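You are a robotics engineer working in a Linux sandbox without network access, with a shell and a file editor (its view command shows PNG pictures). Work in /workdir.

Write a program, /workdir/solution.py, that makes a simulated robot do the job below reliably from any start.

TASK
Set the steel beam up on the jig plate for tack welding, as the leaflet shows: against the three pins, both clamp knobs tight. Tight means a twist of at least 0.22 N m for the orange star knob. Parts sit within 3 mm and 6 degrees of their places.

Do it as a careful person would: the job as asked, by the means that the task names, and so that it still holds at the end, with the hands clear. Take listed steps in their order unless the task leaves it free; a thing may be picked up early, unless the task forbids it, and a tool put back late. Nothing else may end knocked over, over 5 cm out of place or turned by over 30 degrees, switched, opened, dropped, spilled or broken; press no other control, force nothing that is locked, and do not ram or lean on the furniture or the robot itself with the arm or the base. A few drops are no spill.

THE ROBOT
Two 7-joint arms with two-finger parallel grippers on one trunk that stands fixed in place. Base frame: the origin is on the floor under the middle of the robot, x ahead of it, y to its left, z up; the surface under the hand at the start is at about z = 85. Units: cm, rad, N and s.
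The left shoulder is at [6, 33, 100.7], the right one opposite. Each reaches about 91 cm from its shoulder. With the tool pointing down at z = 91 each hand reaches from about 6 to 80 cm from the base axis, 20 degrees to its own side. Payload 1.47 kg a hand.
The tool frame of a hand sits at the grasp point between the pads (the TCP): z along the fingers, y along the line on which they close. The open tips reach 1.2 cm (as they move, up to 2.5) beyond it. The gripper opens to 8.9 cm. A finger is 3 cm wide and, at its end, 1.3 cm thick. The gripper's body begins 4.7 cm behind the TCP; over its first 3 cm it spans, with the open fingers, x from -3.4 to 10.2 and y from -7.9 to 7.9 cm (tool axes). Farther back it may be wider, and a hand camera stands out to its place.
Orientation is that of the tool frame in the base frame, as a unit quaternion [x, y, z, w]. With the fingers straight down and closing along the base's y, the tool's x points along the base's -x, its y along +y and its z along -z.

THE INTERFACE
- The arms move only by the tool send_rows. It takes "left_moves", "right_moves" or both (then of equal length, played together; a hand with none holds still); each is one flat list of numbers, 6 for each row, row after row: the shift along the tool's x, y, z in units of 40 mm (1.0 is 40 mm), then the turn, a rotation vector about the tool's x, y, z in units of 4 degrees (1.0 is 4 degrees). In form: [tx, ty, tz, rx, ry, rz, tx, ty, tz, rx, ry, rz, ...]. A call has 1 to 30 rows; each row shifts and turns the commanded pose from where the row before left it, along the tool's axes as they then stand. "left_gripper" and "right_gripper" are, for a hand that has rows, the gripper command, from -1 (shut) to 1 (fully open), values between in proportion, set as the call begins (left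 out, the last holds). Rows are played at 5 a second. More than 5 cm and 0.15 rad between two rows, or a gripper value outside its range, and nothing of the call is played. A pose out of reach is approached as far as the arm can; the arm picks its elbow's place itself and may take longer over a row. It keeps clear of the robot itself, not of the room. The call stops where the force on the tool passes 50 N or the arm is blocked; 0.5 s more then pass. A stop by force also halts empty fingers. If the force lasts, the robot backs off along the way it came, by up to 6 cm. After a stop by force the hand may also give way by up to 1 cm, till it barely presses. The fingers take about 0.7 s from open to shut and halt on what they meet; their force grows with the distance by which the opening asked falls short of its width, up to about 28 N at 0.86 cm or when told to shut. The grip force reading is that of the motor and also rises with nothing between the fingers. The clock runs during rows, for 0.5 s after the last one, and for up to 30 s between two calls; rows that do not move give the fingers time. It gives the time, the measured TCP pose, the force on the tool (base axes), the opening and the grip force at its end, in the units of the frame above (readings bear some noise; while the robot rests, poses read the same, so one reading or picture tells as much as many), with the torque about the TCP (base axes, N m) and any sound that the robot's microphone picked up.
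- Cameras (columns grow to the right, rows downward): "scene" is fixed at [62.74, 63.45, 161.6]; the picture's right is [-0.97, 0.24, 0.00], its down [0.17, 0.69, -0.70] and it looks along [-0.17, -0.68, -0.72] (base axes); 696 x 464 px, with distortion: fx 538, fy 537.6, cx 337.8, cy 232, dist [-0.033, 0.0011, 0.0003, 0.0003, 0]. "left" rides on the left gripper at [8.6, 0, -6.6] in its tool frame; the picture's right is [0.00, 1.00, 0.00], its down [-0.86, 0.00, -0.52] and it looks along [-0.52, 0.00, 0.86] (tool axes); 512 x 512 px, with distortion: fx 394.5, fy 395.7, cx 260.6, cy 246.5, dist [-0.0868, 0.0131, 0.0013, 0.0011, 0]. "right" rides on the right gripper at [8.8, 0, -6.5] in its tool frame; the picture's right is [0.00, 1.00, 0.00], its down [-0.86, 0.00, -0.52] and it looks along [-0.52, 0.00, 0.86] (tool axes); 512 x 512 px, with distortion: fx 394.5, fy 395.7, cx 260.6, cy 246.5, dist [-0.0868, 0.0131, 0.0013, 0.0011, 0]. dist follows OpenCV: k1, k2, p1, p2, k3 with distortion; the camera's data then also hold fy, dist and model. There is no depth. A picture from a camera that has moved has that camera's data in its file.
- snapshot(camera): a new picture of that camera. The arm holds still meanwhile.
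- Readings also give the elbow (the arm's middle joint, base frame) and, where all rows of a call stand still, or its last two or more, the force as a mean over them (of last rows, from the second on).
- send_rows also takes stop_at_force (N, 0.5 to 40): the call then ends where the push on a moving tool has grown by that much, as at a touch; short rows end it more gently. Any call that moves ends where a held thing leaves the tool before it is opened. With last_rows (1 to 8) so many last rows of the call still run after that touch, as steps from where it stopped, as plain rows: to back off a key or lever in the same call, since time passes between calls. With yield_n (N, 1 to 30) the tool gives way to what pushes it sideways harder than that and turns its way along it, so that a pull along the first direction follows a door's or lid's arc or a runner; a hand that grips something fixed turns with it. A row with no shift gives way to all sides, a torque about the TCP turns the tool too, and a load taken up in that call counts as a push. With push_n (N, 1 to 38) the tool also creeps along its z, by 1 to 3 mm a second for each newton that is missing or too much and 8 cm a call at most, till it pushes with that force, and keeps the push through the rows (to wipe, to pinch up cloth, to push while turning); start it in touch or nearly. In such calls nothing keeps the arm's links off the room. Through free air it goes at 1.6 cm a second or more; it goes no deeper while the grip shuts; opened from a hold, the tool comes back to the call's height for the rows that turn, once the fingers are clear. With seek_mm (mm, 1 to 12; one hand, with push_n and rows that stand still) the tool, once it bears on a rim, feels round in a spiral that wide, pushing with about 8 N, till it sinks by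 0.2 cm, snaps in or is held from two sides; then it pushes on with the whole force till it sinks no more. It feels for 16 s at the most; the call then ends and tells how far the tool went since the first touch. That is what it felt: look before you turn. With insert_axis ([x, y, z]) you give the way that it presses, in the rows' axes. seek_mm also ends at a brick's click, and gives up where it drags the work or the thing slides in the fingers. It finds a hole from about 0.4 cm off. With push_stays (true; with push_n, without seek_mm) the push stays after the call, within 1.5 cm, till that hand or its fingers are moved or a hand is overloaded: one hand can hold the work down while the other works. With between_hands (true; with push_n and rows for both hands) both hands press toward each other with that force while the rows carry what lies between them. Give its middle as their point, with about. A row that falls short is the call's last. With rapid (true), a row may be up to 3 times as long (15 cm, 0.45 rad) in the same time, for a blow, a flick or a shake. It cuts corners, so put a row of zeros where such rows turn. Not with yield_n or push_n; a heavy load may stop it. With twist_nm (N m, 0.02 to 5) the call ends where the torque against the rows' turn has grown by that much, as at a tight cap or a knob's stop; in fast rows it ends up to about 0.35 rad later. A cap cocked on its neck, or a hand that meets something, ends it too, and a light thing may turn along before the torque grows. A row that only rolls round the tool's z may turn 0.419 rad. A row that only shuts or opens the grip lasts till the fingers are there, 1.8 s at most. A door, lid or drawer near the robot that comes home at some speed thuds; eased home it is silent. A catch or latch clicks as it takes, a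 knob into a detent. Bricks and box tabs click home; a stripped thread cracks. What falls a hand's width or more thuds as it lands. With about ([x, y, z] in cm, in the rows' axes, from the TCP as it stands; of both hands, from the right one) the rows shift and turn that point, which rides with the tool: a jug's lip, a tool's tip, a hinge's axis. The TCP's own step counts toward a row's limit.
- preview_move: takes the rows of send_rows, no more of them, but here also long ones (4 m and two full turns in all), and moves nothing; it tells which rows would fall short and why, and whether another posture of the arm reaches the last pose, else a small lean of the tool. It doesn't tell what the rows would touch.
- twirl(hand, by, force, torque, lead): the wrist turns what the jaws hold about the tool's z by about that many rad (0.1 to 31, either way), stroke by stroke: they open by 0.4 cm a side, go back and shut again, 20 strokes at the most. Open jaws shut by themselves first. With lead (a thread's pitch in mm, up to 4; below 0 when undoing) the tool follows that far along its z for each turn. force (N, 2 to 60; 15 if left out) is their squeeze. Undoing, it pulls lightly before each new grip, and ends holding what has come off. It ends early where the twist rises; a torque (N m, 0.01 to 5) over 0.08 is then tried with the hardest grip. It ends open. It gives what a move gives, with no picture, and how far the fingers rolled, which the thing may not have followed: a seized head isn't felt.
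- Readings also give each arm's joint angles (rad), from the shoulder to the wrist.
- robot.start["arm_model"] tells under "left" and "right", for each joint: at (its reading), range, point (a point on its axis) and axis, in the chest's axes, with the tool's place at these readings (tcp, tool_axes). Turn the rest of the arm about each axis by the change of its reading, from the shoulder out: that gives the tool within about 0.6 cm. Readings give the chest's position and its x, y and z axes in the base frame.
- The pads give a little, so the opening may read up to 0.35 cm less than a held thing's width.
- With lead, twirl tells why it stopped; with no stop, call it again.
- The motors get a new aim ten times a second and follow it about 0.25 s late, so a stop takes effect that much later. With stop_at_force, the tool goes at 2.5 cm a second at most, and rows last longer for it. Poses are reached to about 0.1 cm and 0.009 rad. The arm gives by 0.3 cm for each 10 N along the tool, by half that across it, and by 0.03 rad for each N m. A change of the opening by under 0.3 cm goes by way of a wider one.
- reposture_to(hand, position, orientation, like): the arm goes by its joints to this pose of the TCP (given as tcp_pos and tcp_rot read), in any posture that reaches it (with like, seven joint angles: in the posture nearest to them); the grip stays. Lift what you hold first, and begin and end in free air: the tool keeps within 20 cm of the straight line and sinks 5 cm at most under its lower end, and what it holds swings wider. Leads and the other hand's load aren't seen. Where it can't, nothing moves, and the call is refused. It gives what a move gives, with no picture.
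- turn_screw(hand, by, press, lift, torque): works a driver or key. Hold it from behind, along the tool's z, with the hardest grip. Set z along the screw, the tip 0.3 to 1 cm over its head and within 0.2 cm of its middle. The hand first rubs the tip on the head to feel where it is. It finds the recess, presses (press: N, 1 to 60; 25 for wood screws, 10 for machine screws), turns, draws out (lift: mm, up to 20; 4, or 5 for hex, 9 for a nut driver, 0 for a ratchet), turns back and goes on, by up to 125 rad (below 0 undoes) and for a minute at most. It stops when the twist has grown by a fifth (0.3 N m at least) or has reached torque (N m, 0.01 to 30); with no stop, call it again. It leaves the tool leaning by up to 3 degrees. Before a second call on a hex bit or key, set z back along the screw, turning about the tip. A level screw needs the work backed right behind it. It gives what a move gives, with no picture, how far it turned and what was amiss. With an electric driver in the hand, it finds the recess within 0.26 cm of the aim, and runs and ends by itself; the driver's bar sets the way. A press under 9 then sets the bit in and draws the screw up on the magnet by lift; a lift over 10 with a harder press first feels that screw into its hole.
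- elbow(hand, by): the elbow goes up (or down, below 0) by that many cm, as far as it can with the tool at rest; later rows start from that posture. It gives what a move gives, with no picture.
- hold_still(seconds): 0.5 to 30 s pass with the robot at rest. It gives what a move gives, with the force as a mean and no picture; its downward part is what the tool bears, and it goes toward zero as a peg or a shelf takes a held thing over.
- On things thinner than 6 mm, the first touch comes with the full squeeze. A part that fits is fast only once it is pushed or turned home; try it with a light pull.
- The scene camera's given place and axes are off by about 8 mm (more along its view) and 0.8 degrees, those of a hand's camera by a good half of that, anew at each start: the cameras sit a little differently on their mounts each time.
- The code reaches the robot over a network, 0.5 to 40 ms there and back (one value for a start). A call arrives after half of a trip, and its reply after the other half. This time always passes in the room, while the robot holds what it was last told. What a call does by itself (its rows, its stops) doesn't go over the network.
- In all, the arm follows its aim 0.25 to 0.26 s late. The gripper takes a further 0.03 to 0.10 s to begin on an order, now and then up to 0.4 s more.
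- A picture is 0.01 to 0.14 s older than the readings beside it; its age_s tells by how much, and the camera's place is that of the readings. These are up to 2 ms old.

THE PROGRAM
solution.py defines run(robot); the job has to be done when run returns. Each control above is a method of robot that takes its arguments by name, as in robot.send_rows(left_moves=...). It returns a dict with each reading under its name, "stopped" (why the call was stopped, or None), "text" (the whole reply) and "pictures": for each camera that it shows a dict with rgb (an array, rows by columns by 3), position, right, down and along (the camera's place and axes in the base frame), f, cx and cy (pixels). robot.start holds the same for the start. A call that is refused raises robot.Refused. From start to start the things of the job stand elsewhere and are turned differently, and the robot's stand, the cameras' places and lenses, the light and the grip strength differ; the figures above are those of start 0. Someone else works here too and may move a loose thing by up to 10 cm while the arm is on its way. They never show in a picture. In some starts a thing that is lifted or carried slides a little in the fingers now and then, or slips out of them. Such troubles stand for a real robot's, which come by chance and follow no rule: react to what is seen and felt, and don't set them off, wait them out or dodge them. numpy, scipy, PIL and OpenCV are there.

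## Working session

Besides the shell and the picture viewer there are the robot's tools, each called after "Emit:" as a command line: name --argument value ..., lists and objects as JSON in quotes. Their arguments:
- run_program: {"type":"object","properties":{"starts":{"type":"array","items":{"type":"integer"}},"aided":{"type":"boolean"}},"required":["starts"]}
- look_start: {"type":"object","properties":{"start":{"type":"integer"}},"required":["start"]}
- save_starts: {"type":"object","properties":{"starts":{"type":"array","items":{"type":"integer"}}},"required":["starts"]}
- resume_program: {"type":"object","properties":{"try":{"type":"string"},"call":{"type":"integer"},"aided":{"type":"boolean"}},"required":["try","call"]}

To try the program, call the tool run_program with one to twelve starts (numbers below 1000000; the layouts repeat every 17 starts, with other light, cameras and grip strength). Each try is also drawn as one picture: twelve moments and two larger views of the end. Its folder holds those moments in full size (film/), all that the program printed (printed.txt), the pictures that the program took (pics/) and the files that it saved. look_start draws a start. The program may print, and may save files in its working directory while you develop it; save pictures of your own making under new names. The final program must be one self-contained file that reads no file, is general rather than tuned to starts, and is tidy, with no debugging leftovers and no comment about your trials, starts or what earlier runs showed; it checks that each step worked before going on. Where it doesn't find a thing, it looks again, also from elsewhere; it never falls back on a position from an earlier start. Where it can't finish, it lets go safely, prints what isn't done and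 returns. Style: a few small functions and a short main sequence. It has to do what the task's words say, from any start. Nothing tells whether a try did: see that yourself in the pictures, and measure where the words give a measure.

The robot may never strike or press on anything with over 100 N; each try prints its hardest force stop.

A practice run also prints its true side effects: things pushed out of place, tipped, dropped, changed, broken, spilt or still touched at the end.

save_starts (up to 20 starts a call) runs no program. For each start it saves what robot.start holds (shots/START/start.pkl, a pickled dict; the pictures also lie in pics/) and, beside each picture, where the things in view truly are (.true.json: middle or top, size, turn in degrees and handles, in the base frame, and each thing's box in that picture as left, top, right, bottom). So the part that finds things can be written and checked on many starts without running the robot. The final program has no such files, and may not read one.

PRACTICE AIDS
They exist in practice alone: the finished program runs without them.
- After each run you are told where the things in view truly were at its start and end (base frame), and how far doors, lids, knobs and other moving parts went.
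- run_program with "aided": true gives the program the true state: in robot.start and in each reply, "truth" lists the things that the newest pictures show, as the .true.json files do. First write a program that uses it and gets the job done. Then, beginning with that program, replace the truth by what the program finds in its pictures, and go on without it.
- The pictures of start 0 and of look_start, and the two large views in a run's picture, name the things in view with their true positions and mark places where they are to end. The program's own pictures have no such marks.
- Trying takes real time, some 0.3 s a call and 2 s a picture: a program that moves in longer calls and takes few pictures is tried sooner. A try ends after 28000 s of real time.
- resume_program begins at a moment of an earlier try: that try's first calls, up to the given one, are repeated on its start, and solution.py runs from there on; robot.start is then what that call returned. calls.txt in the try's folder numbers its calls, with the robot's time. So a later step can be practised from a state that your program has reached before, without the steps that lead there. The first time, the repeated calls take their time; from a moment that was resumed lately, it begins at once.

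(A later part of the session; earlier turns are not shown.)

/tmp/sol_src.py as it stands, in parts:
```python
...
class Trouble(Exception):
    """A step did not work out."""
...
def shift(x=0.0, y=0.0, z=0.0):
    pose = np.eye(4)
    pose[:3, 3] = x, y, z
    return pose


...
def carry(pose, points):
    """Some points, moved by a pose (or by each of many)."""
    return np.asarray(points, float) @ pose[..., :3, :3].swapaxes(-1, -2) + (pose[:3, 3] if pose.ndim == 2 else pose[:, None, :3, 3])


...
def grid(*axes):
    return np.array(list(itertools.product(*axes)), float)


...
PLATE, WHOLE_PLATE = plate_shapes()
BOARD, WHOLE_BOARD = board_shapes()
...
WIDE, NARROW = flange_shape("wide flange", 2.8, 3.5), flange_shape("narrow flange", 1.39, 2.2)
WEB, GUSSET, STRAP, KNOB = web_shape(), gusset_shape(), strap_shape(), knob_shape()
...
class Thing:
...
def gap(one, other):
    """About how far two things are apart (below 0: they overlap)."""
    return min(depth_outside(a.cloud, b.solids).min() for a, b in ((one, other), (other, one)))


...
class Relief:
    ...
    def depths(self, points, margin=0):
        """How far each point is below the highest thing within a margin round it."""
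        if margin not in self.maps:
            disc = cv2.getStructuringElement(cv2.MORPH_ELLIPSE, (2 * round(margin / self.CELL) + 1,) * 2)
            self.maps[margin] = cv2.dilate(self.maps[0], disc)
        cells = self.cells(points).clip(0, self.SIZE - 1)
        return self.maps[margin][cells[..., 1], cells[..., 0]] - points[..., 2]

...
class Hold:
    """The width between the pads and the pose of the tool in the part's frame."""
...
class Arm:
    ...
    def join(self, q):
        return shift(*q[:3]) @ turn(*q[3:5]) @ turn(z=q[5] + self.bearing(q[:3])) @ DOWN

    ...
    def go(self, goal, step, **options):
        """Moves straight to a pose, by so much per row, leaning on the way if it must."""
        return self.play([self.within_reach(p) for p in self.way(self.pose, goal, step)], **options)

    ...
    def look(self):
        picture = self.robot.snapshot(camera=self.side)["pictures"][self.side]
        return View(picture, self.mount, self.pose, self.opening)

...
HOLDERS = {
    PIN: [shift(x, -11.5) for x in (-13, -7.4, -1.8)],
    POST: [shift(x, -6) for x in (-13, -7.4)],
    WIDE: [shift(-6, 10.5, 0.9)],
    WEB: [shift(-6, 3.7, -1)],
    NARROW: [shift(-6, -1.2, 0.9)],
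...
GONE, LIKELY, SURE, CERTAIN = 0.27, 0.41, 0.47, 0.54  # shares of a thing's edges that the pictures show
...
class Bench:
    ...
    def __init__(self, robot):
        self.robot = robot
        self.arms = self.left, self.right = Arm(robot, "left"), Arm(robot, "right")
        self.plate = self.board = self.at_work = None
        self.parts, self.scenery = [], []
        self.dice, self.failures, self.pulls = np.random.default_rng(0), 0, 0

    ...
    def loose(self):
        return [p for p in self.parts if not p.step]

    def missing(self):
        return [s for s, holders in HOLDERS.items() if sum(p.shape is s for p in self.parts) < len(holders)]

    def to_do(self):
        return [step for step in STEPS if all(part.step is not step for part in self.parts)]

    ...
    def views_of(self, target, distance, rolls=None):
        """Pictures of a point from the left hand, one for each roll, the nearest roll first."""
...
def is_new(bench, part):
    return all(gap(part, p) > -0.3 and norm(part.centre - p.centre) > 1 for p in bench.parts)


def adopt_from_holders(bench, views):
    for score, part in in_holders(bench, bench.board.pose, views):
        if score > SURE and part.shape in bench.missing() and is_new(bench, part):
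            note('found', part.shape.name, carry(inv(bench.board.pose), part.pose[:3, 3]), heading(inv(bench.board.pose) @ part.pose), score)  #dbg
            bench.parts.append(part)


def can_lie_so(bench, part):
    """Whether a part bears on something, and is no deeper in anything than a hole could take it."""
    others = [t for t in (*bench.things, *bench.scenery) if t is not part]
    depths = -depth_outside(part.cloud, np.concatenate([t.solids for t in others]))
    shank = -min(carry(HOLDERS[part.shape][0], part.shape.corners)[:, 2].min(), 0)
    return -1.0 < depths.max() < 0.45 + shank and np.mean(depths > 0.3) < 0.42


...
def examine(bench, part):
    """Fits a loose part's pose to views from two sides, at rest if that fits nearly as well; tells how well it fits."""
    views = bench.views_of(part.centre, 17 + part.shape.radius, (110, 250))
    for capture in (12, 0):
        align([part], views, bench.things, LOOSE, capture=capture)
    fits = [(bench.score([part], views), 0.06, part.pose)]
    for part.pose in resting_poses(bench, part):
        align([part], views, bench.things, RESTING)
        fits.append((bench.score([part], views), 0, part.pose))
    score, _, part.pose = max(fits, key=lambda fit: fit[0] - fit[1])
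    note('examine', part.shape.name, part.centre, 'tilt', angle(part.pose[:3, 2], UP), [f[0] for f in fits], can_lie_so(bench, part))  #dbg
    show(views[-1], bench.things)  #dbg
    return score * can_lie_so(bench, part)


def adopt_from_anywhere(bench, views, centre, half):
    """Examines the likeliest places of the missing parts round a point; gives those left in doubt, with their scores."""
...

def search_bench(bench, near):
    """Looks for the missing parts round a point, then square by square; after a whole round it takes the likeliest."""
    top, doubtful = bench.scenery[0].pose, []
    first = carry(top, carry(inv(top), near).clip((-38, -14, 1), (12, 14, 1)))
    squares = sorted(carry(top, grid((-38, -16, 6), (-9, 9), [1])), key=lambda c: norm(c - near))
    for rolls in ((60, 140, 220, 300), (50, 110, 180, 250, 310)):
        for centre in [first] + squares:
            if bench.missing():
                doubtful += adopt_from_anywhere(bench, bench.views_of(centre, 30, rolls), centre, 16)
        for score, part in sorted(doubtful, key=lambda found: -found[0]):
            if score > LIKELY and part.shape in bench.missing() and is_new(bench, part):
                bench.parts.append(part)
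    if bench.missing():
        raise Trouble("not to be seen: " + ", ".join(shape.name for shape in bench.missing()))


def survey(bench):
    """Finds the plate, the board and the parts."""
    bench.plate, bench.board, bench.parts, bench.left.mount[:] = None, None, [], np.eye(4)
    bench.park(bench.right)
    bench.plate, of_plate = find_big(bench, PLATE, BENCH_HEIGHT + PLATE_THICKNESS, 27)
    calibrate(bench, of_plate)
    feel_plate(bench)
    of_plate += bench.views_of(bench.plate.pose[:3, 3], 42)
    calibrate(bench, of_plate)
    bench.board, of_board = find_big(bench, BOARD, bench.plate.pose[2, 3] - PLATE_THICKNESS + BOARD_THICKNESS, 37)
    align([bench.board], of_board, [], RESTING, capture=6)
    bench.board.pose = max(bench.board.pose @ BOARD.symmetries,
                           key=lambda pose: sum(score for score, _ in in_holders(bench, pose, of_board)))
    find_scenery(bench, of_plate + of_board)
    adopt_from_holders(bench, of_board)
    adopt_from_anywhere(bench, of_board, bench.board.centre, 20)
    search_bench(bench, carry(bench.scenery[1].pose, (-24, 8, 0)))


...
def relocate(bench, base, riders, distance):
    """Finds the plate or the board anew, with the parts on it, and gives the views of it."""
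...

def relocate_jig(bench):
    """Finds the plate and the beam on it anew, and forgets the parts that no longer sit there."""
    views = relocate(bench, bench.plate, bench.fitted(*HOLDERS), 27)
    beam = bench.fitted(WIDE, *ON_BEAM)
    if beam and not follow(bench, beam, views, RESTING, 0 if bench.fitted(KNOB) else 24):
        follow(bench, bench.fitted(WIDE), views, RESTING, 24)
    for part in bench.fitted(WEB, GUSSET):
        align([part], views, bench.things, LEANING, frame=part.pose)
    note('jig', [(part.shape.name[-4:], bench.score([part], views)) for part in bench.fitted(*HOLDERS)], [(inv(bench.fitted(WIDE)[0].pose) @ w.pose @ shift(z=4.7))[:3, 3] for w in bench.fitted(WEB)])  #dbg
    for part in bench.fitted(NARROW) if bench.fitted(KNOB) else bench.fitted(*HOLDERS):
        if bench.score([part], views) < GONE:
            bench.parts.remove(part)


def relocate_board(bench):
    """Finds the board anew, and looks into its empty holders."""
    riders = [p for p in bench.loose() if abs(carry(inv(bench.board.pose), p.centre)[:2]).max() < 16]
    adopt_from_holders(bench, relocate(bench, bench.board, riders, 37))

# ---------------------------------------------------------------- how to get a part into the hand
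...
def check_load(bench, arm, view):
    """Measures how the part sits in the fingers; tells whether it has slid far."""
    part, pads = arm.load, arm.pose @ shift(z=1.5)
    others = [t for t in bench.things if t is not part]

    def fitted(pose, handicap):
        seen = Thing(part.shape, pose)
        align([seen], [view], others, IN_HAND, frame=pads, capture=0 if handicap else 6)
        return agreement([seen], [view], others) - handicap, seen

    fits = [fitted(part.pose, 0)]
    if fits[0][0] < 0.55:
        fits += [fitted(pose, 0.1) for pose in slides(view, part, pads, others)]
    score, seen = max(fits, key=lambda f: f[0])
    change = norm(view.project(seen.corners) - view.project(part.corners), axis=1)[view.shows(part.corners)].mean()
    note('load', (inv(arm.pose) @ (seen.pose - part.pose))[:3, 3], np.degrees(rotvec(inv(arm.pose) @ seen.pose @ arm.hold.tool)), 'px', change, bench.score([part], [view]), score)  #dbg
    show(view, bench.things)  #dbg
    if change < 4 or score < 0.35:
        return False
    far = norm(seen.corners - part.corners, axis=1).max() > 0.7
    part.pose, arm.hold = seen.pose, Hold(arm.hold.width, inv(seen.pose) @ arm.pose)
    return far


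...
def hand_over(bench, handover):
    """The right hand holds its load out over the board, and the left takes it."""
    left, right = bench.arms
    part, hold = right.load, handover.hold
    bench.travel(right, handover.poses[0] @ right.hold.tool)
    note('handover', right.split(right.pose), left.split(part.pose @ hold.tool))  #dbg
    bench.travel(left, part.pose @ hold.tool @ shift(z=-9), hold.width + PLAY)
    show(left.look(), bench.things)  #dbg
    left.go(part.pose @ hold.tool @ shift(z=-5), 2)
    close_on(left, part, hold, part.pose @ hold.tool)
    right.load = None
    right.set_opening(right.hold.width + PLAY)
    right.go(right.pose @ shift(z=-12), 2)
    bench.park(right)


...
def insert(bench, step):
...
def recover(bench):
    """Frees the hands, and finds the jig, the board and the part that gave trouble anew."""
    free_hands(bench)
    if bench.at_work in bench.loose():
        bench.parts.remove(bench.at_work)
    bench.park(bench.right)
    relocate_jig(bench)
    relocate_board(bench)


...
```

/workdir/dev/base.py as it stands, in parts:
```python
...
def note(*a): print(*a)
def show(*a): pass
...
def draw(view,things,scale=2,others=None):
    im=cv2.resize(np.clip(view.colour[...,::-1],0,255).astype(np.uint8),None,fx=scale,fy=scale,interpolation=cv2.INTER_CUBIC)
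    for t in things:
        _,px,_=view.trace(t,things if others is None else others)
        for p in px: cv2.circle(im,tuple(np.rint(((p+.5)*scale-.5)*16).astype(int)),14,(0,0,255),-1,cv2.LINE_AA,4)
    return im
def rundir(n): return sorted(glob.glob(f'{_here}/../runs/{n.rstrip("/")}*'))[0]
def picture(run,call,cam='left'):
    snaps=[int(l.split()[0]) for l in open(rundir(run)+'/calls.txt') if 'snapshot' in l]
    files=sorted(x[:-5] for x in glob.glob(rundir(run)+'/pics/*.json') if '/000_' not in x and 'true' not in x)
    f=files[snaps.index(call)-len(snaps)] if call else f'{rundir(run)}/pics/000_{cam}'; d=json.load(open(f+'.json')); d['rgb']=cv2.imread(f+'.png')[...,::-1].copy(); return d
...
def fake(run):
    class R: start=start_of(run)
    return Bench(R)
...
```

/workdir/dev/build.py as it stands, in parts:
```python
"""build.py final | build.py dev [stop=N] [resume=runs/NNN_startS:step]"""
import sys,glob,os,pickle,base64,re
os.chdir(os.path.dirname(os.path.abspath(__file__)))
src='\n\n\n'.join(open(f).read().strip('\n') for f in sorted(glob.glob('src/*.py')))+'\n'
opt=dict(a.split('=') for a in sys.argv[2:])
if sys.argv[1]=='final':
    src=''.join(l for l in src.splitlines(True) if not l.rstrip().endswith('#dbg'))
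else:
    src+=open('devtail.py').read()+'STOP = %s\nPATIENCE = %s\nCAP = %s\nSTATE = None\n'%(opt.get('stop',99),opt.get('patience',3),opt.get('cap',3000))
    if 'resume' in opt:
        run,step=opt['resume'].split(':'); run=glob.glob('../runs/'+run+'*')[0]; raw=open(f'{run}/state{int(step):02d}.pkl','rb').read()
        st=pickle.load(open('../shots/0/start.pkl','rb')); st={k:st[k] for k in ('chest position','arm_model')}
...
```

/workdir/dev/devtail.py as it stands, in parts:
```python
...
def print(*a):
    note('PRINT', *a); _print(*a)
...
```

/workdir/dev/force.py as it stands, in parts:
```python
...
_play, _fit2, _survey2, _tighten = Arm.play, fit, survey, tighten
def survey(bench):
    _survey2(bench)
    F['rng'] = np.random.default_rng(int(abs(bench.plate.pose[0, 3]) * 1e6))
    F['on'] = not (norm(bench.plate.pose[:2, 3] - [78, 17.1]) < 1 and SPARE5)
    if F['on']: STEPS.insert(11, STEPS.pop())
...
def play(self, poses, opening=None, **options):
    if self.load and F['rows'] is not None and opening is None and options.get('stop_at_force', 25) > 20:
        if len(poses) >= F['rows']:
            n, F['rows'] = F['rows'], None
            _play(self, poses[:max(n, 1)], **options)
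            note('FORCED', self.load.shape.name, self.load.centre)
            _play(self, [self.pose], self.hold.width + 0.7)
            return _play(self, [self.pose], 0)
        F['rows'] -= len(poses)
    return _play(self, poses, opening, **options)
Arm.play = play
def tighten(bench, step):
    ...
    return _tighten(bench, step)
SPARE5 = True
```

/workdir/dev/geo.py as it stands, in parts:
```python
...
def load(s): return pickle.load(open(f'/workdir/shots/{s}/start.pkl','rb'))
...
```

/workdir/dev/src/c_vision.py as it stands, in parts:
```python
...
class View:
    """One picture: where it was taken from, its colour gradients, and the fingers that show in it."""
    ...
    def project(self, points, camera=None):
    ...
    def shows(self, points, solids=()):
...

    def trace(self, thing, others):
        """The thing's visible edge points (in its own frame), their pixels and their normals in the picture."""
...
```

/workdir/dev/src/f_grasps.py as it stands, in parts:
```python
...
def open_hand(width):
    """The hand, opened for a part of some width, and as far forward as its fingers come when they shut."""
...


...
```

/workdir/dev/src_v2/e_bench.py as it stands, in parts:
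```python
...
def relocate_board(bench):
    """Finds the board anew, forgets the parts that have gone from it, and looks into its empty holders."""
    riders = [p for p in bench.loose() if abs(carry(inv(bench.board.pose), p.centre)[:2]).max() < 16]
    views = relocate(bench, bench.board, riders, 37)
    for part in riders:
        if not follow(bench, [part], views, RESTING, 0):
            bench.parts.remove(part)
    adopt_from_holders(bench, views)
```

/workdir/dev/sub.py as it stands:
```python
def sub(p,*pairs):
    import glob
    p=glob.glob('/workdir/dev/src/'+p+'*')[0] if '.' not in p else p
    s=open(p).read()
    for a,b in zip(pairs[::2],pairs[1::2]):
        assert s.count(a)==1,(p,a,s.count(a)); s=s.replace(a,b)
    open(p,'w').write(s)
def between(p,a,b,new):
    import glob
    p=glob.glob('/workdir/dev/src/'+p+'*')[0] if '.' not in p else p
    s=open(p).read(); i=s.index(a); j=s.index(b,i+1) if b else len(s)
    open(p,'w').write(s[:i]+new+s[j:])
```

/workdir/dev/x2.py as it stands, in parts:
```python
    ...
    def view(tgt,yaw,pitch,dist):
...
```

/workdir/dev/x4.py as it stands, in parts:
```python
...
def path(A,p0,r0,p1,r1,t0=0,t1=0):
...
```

```bash
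cd /workdir/dev; cp -r src src_v4; cat > /tmp/e.py <<'EOF'
import sys; sys.path.insert(0,'/workdir/dev')
from sub import *
sub('e_',
'''        self.parts, self.scenery = [], []
''','''        self.parts, self.scenery, self.last_seen = [], [], []
''',
'''    def to_do(self):
''','''    def forget(self, part):
        self.parts.remove(part)
        self.last_seen.append(part.centre)

    def to_do(self):
''',
'''    others = [t for t in (*bench.things, *bench.scenery) if t is not part]
    depths''','''    others = [t for t in (*bench.things, bench.scenery[0]) if t is not part]
    depths''',
'return -1.0 < depths.max()','return -0.6 < depths.max()',
'''    """Fits a loose part's pose to views from two sides, at rest if that fits nearly as well; tells how well it fits."""
    views = bench.views_of(part.centre, 17 + part.shape.radius, (110, 250))
''','''    """Fits a loose part's pose to views from three sides, at rest if that fits nearly as well; tells how well it fits."""
    views = bench.views_of(part.centre, 17 + part.shape.radius, (100, 180, 260))
''',
'''    search_bench(bench, carry(bench.scenery[1].pose, (-24, 8, 0)))
''','''    bench.last_seen = [carry(bench.scenery[0].pose, (-24, 8, 0))]
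    search_bench(bench, HOLDERS)
''',
'''    for part in bench.fitted(NARROW) if bench.fitted(KNOB) else bench.fitted(*HOLDERS):
        if bench.score([part], views) < GONE:
            bench.parts.remove(part)
''','''    forget_gone(bench, bench.loose() + (bench.fitted(NARROW) if bench.fitted(KNOB) else bench.fitted(*HOLDERS)), views)
''',
'''def relocate_jig(bench):
    """Finds the plate and the beam on it anew, and forgets the parts that no longer sit there."""
''','''def forget_gone(bench, parts, views):
    """Forgets those of some parts that ought to show in the views and do not."""
    for part in parts:
        shown = [v for v in views if part.step or len(v.trace(part, bench.things)[0]) > 0.15 * len(part.shape.points)]
        note('verify', part.shape.name, len(shown), bench.score([part], shown)) if not part.step else 0  #dbg
        if len(shown) > 1 and bench.score([part], shown) < GONE:
            bench.forget(part)


def relocate_jig(bench):
    """Finds the plate and the beam on it anew, and forgets the parts that are gone from their places."""
''',
'''    adopt_from_holders(bench, relocate(bench, bench.board, riders, 37))
''','''    views = relocate(bench, bench.board, riders, 37)
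    forget_gone(bench, bench.loose(), views)
    adopt_from_holders(bench, views)
''',
'''    """Finds the board anew, and looks into its empty holders."""''','''    """Finds the board anew, and sees which parts are on it and in its holders."""''')
between('e_','def search_bench','def survey','''def search_bench(bench, shapes):
    """Looks for missing parts where they were last seen and, for some shapes, square by square.

    After each round it takes the likeliest of those left in doubt.
    """
    top, doubtful, near = bench.scenery[0].pose, [], (bench.last_seen or [bench.board.centre])[0]
    places = [carry(top, carry(inv(top), place).clip((-38, -14, 1), (12, 14, 1))) for place in bench.last_seen]
    squares = sorted(carry(top, grid((-38, -16, 6), (-9, 9), [1])), key=lambda c: norm(c - near))
    bench.last_seen = []
    for centres, wanted, sides, least in ((places, HOLDERS, 4, SURE), (squares, shapes, 4, LIKELY), (squares, shapes, 5, LIKELY)):
        for centre in centres:
            if set(wanted) & set(bench.missing()):
                views = bench.views_of(centre, 30, np.linspace(60, 300, sides).tolist())
                doubtful += adopt_from_anywhere(bench, views, centre, 16)
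        for score, part in sorted(doubtful, key=lambda found: -found[0]):
            if score > least and part.shape in set(wanted) & set(bench.missing()) and is_new(bench, part):
                bench.parts.append(part)
    if lacking := set(shapes) & set(bench.missing()):
        raise Trouble("not to be seen: " + ", ".join(sorted(shape.name for shape in lacking)))


''')
sub('i_','''        bench.parts.remove(bench.at_work)
''','''        bench.forget(bench.at_work)
''','''    if bench.missing():
        search_bench(bench, (bench.at_work or bench.plate).centre)
''','''    if bench.last_seen or step.shape in bench.missing():
        search_bench(bench, [step.shape])
''')
sub('g_','''    others = [t for t in bench.things if t is not part]

    def fitted''','''    others = [t for t in bench.things if t is not part] + [bench.right.hand]

    def fitted''',
'''    change = norm(view.project(seen.corners) - view.project(part.corners), axis=1)[view.shows(part.corners)].mean()
''','''    shown = view.shows(part.cloud)
    change = norm(view.project(seen.cloud) - view.project(part.cloud), axis=1) @ shown / max(shown.sum(), 1)
''',
'''    show(left.look(), bench.things)  #dbg
    left.go(part.pose @ hold.tool @ shift(z=-5), 2)
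''','''    if check_load(bench, right, left.look()):
        if gap(right.hand, Thing(open_hand(hold.width).shape, part.pose @ hold.tool)) < 0.2:
            raise Trouble(f"the {part.shape.name} has swung too far in the fingers")
        left.go(part.pose @ hold.tool @ shift(z=-9), 2)
    left.go(part.pose @ hold.tool @ shift(z=-5), 2)
''')
EOF
python /tmp/e.py; cat base.py; ./lg 021_start34 '^handover' '^PRINT\|^gripped' 200 | head -40; ls ../runs/021_start34 | head -30
```

```text
import pickle,json,time,sys,glob,os
_here=os.path.dirname(os.path.abspath(__file__))
_src='\n'.join(open(f).read() for f in sorted(glob.glob(_here+'/src/*.py')))
open('/tmp/sol_src.py','w').write(_src)
exec(compile(_src,'/tmp/sol_src.py','exec'))
def note(*a): print(*a)
def show(*a): pass
np.set_printoptions(precision=2,suppress=True,linewidth=200)
def truth(s): return json.load(open(f'{_here}/../shots/{s}/pics/000_scene.true.json'))['things']
def draw(view,things,scale=2,others=None):
    im=cv2.resize(np.clip(view.colour[...,::-1],0,255).astype(np.uint8),None,fx=scale,fy=scale,interpolation=cv2.INTER_CUBIC)
    for t in things:
        _,px,_=view.trace(t,things if others is None else others)
        for p in px: cv2.circle(im,tuple(np.rint(((p+.5)*scale-.5)*16).astype(int)),14,(0,0,255),-1,cv2.LINE_AA,4)
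    return im
def rundir(n): return sorted(glob.glob(f'{_here}/../runs/{n.rstrip("/")}*'))[0]
def picture(run,call,cam='left'):
    snaps=[int(l.split()[0]) for l in open(rundir(run)+'/calls.txt') if 'snapshot' in l]
    files=sorted(x[:-5] for x in glob.glob(rundir(run)+'/pics/*.json') if '/000_' not in x and 'true' not in x)
    f=files[snaps.index(call)-len(snaps)] if call else f'{rundir(run)}/pics/000_{cam}'; d=json.load(open(f+'.json')); d['rgb']=cv2.imread(f+'.png')[...,::-1].copy(); return d
def start_of(run): return pickle.load(open(f'{_here}/../shots/{int(rundir(run).split("start")[-1])%17}/start.pkl','rb'))
def rview(run,call,mount,opening=8.9,cam='left'):
    d=start_of(run); T=shift(*d[cam+'_tcp_pos']); T[:3,:3]=Rotation.from_quat(d[cam+'_tcp_rot']).as_matrix()
    rel=inv(View(d['pictures'][cam]).stated)@T; p=picture(run,call,cam)
    return View(p,mount,View(p).stated@rel,opening)
def fake(run):
    class R: start=start_of(run)
    return Bench(R)
def ideal(s):
    d=pickle.load(open(f'{_here}/../shots/{s}/start.pkl','rb'))
    class R: start=d
    b=Bench(R); t=truth(s); g=lambda n:[x for x in t if n in x['name']]
    b.plate=Thing(PLATE,shift(*g('jig plate')[0]['centre'][:2],86.9)@turn(z=g('jig plate')[0]['yaw']))
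    B=shift(*g('board')[0]['centre'][:2],87)@turn(z=-135); b.board=Thing(BOARD,B)
    top = Thing(slab_shape("bench", grid((-70, 70), (-20, 60), (-6, -2))), B)
    leaflet = Thing(slab_shape("leaflet", np.vstack([rectangle((-50, 50), (17.4 + 0.4 * z, 37), z - 2) for z in (0, 28)])), B)
    b.scenery=[top,leaflet]
    b.parts=[Thing(sh,B@h) for sh,hs in HOLDERS.items() for h in hs if sh not in (POST,KNOB)]
    b.parts+=[Thing(POST,shift(*x['centre'][:2],x['foot_top_z'][0]+1.4)) for x in g('post')]+[Thing(KNOB,shift(*x['centre'][:2],87)@turn(z=x['yaw'])) for x in g('knob')]
    return b
handover [ 44.95 -10.5  108.04  45.85 -13.42 141.57] [ 42.37  -6.18 107.62 -52.42 -23.2  208.7 ]
travel 15 114.64
#164 t427.8 n16 {'g': -0.59} p[39.25, 0.76, 112.63] F[0.3, -0.4, 0.3] T[0.0, -0.02, -0.01] w1.85 e128 
#166 t429.3 n4 {} p[40.85, -2.4, 110.28] F[0.4, -0.2, -0.6] T[0.01, -0.01, -0.02] w1.85 e130 
#167 t431.3 n10 {'stop_at_force': 8} p[41.45, -3.84, 109.2] F[0.5, 2.1, 1.3] T[0.09, 0.01, -0.02] w1.85 e130 stopped in row 6 (left hand): touch
PRINT Trying again: the fingers met something beside the web.
handover [ 39.39 -10.32 105.24  45.2  -34.31 171.82] [ 41.68  -6.17 107.11 -52.45 -11.34 213.68]
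travel 19 114.80
#200 t556.2 n26 {'g': -0.59} p[40.4, 0.9, 112.15] F[0.5, -0.7, -0.5] T[0.0, 0.0, 0.0] w1.82 e126 
#202 t557.5 n3 {} p[40.76, -2.2, 110.29] F[0.5, 0.1, 0.0] T[0.0, 0.01, 0.01] w1.82 e127 
#203 t560.2 n10 {'stop_at_force': 8} p[41.82, -6.16, 107.04] F[0.4, -1.0, 0.2] T[0.0, -0.02, -0.03] w1.82 e128 
#204 t561.0 n1 {} p[41.7, -6.21, 107.04] F[1.1, 0.0, -0.1] T[-0.02, 0.02, 0.03] w1.82 e128 
#205 t561.9 n1 {'g': -1.0} p[41.66, -6.19, 107.08] F[-0.2, -1.9, -0.5] T[-0.11, 0.03, 0.06] w0.60 e128 
gripped [ 0.   -0.03  0.08] 0.60 [-0.2 -1.9 -0.5] False
calls.txt
film
film.png
log.txt
o023.jpg
o023.pkl
o035.jpg
o035.pkl
o037.jpg
o037.pkl
o043.jpg
o043.pkl
o049.jpg
o049.pkl
o051.jpg
o051.pkl
o056.jpg
o056.pkl
o062.jpg
o062.pkl
o064.jpg
o064.pkl
o069.jpg
o069.pkl
o075.jpg
o075.pkl
o077.jpg
o077.pkl
o093.jpg
o093.pkl
```

```bash
cd /workdir/dev; ./lg 021_start34 '^handover' '^gripped' 200 >/dev/null; grep -n -B6 '^handover' ../runs/021_start34/log.txt | cut -c1-200 | head -30; cat > t30.py <<'EOF'
from base import *
run='021_start34'
SH={s.name:s for s in (PLATE,BOARD,*HOLDERS)}
for call,rq in ((165,[44.95,-10.5,108.04,45.85,-13.42,141.57]),(201,[39.39,-10.32,105.24,45.2,-34.31,171.82])):
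    d=pickle.load(open(rundir(run)+f'/o{call}.pkl','rb'))
    b=fake(run); th=[Thing(SH[n],p) for n,p,_ in d['things']]
    b.plate,b.board,b.parts=th[0],th[1],th[2:]
    v=View(picture(run,call),d['mount'],d['tool'],1.85)
    web=[t for t in b.parts if t.shape is WEB][0]
    r=b.right; r.pose=r.join(np.array(rq)); r.opening=5.45; r.load=web; r.hold=Hold(5.45,inv(web.pose)@r.pose)
    t=time.time(); print(check_load(b,r,v), time.time()-t)
    cv2.imwrite(f'/workdir/pics/h{call}.png',draw(v,[web],1,[r.hand]))
cv2.imwrite('/workdir/pics/a.png',np.hstack([cv2.imread(f'/workdir/pics/h{c}.png') for c in (165,201)]))
EOF
OMP_NUM_THREADS=1 python t30.py
```

```text
313-      #160 t416.4 send_rows n1 {} p[58.44, -10.83, 90.06] F[-0.2, 0.1, -0.1] T[0.02, 0.03, -0.01] w6.58 J[0.8, 0.7, -0.6, 1.3, 0.3, 1.5, -0.3] e121 
314-      #161 t418.0 send_rows n1 {'right_gripper': -1.0} p[58.43, -10.81, 90.07] F[0.1, 0.0, 0.4] T[0.05, 0.02, -0.02] w5.48 J[0.8, 0.7, -0.6, 1.3, 0.3, 1.5, -0.3] e120 
315-gripped [0.06 0.04 0.  ] 5.48 [0.1 0.  0.4] False
316-      #162 t419.4 send_rows n4 {'stop_at_force': 25} p[58.47, -10.79, 92.06] F[0.6, 0.6, -3.3] T[0.05, -0.12, -0.03] w5.48 J[0.8, 0.7, -0.6, 1.3, 0.3, 1.5, -0.3] e121 
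317-travel 13 108.08
318-      #163 t423.2 send_rows n14 {} p[44.95, -10.5, 108.04] F[-0.9, -0.4, -3.6] T[-0.08, -0.05, -0.04] w5.48 J[0.9, -0.5, -0.6, 2.4, 0.6, 0.7, 0.2] e128 
319:handover [ 44.95 -10.5  108.04  45.85 -13.42 141.57] [ 42.37  -6.18 107.62 -52.42 -23.2  208.7 ]
--
377-      #196 t540.9 send_rows n1 {} p[47.39, -15.23, 90.27] F[0.2, -0.3, 0.4] T[-0.02, 0.01, 0.0] w6.59 J[2.2, -0.9, -1.6, 1.9, -0.5, 1.4, -2.1] e118 
378-      #197 t542.3 send_rows n1 {'right_gripper': -1.0} p[47.38, -15.2, 90.16] F[-0.9, -0.2, -0.7] T[0.03, -0.01, -0.01] w5.50 J[2.2, -0.9, -1.6, 1.9, -0.5, 1.4, -2.1] e118 
379-gripped [-0.06 -0.03 -0.08] 5.50 [-0.9 -0.2 -0.7] False
380-      #198 t543.6 send_rows n4 {'stop_at_force': 25} p[47.41, -15.2, 92.3] F[0.0, 0.3, -3.5] T[-0.05, -0.13, 0.01] w5.50 J[2.2, -0.9, -1.6, 1.9, -0.5, 1.4, -2.1] e119 
381-travel 23 105.44
382-      #199 t549.2 send_rows n24 {} p[39.39, -10.32, 105.24] F[0.9, -0.4, -3.2] T[-0.1, 0.11, 0.01] w5.50 J[1.0, -0.9, -0.5, 2.9, -0.0, 0.1, 0.0] e123 
383:handover [ 39.39 -10.32 105.24  45.2  -34.31 171.82] [ 41.68  -6.17 107.11 -52.45 -11.34 213.68]
load [ 0.22 -0.01  0.53] [-0.12 11.92  0.12] px 23.047447403149143 0.16315283770892913 0.5883607499348859
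True 3.3175644874572754
load [ 0.17 -0.   -0.08] [ 0.01 -0.03 -0.05] px 3.390541740234199 0.17475826247128462 0.7724737159496161
False 0.11380648612976074
```

View /workdir/pics/a.png

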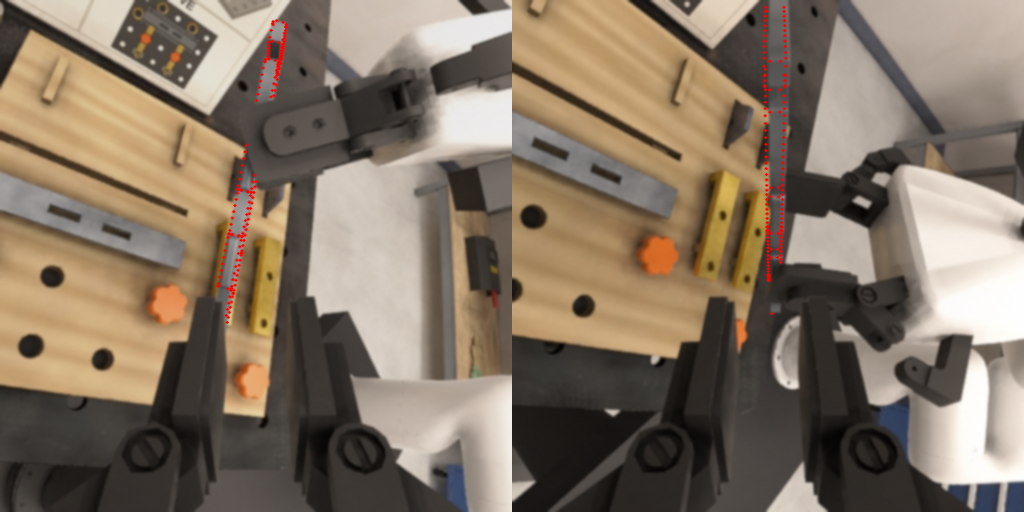

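```bash
cd /workdir/dev; python - <<'EOF'
from sub import *
sub('/workdir/dev/force.py','''            return _play(self, [self.pose], 0)
''','''            _play(self, [self.pose], 0)
            self.hold = Hold(round(self.opening, 1), self.hold.tool, rough=True)
            raise Trouble('forced slip')
''',"SPARE5 = True","SPARE5 = False")
EOF
python build.py dev patience=12 cap=5000
```

```text
2045 lines
```

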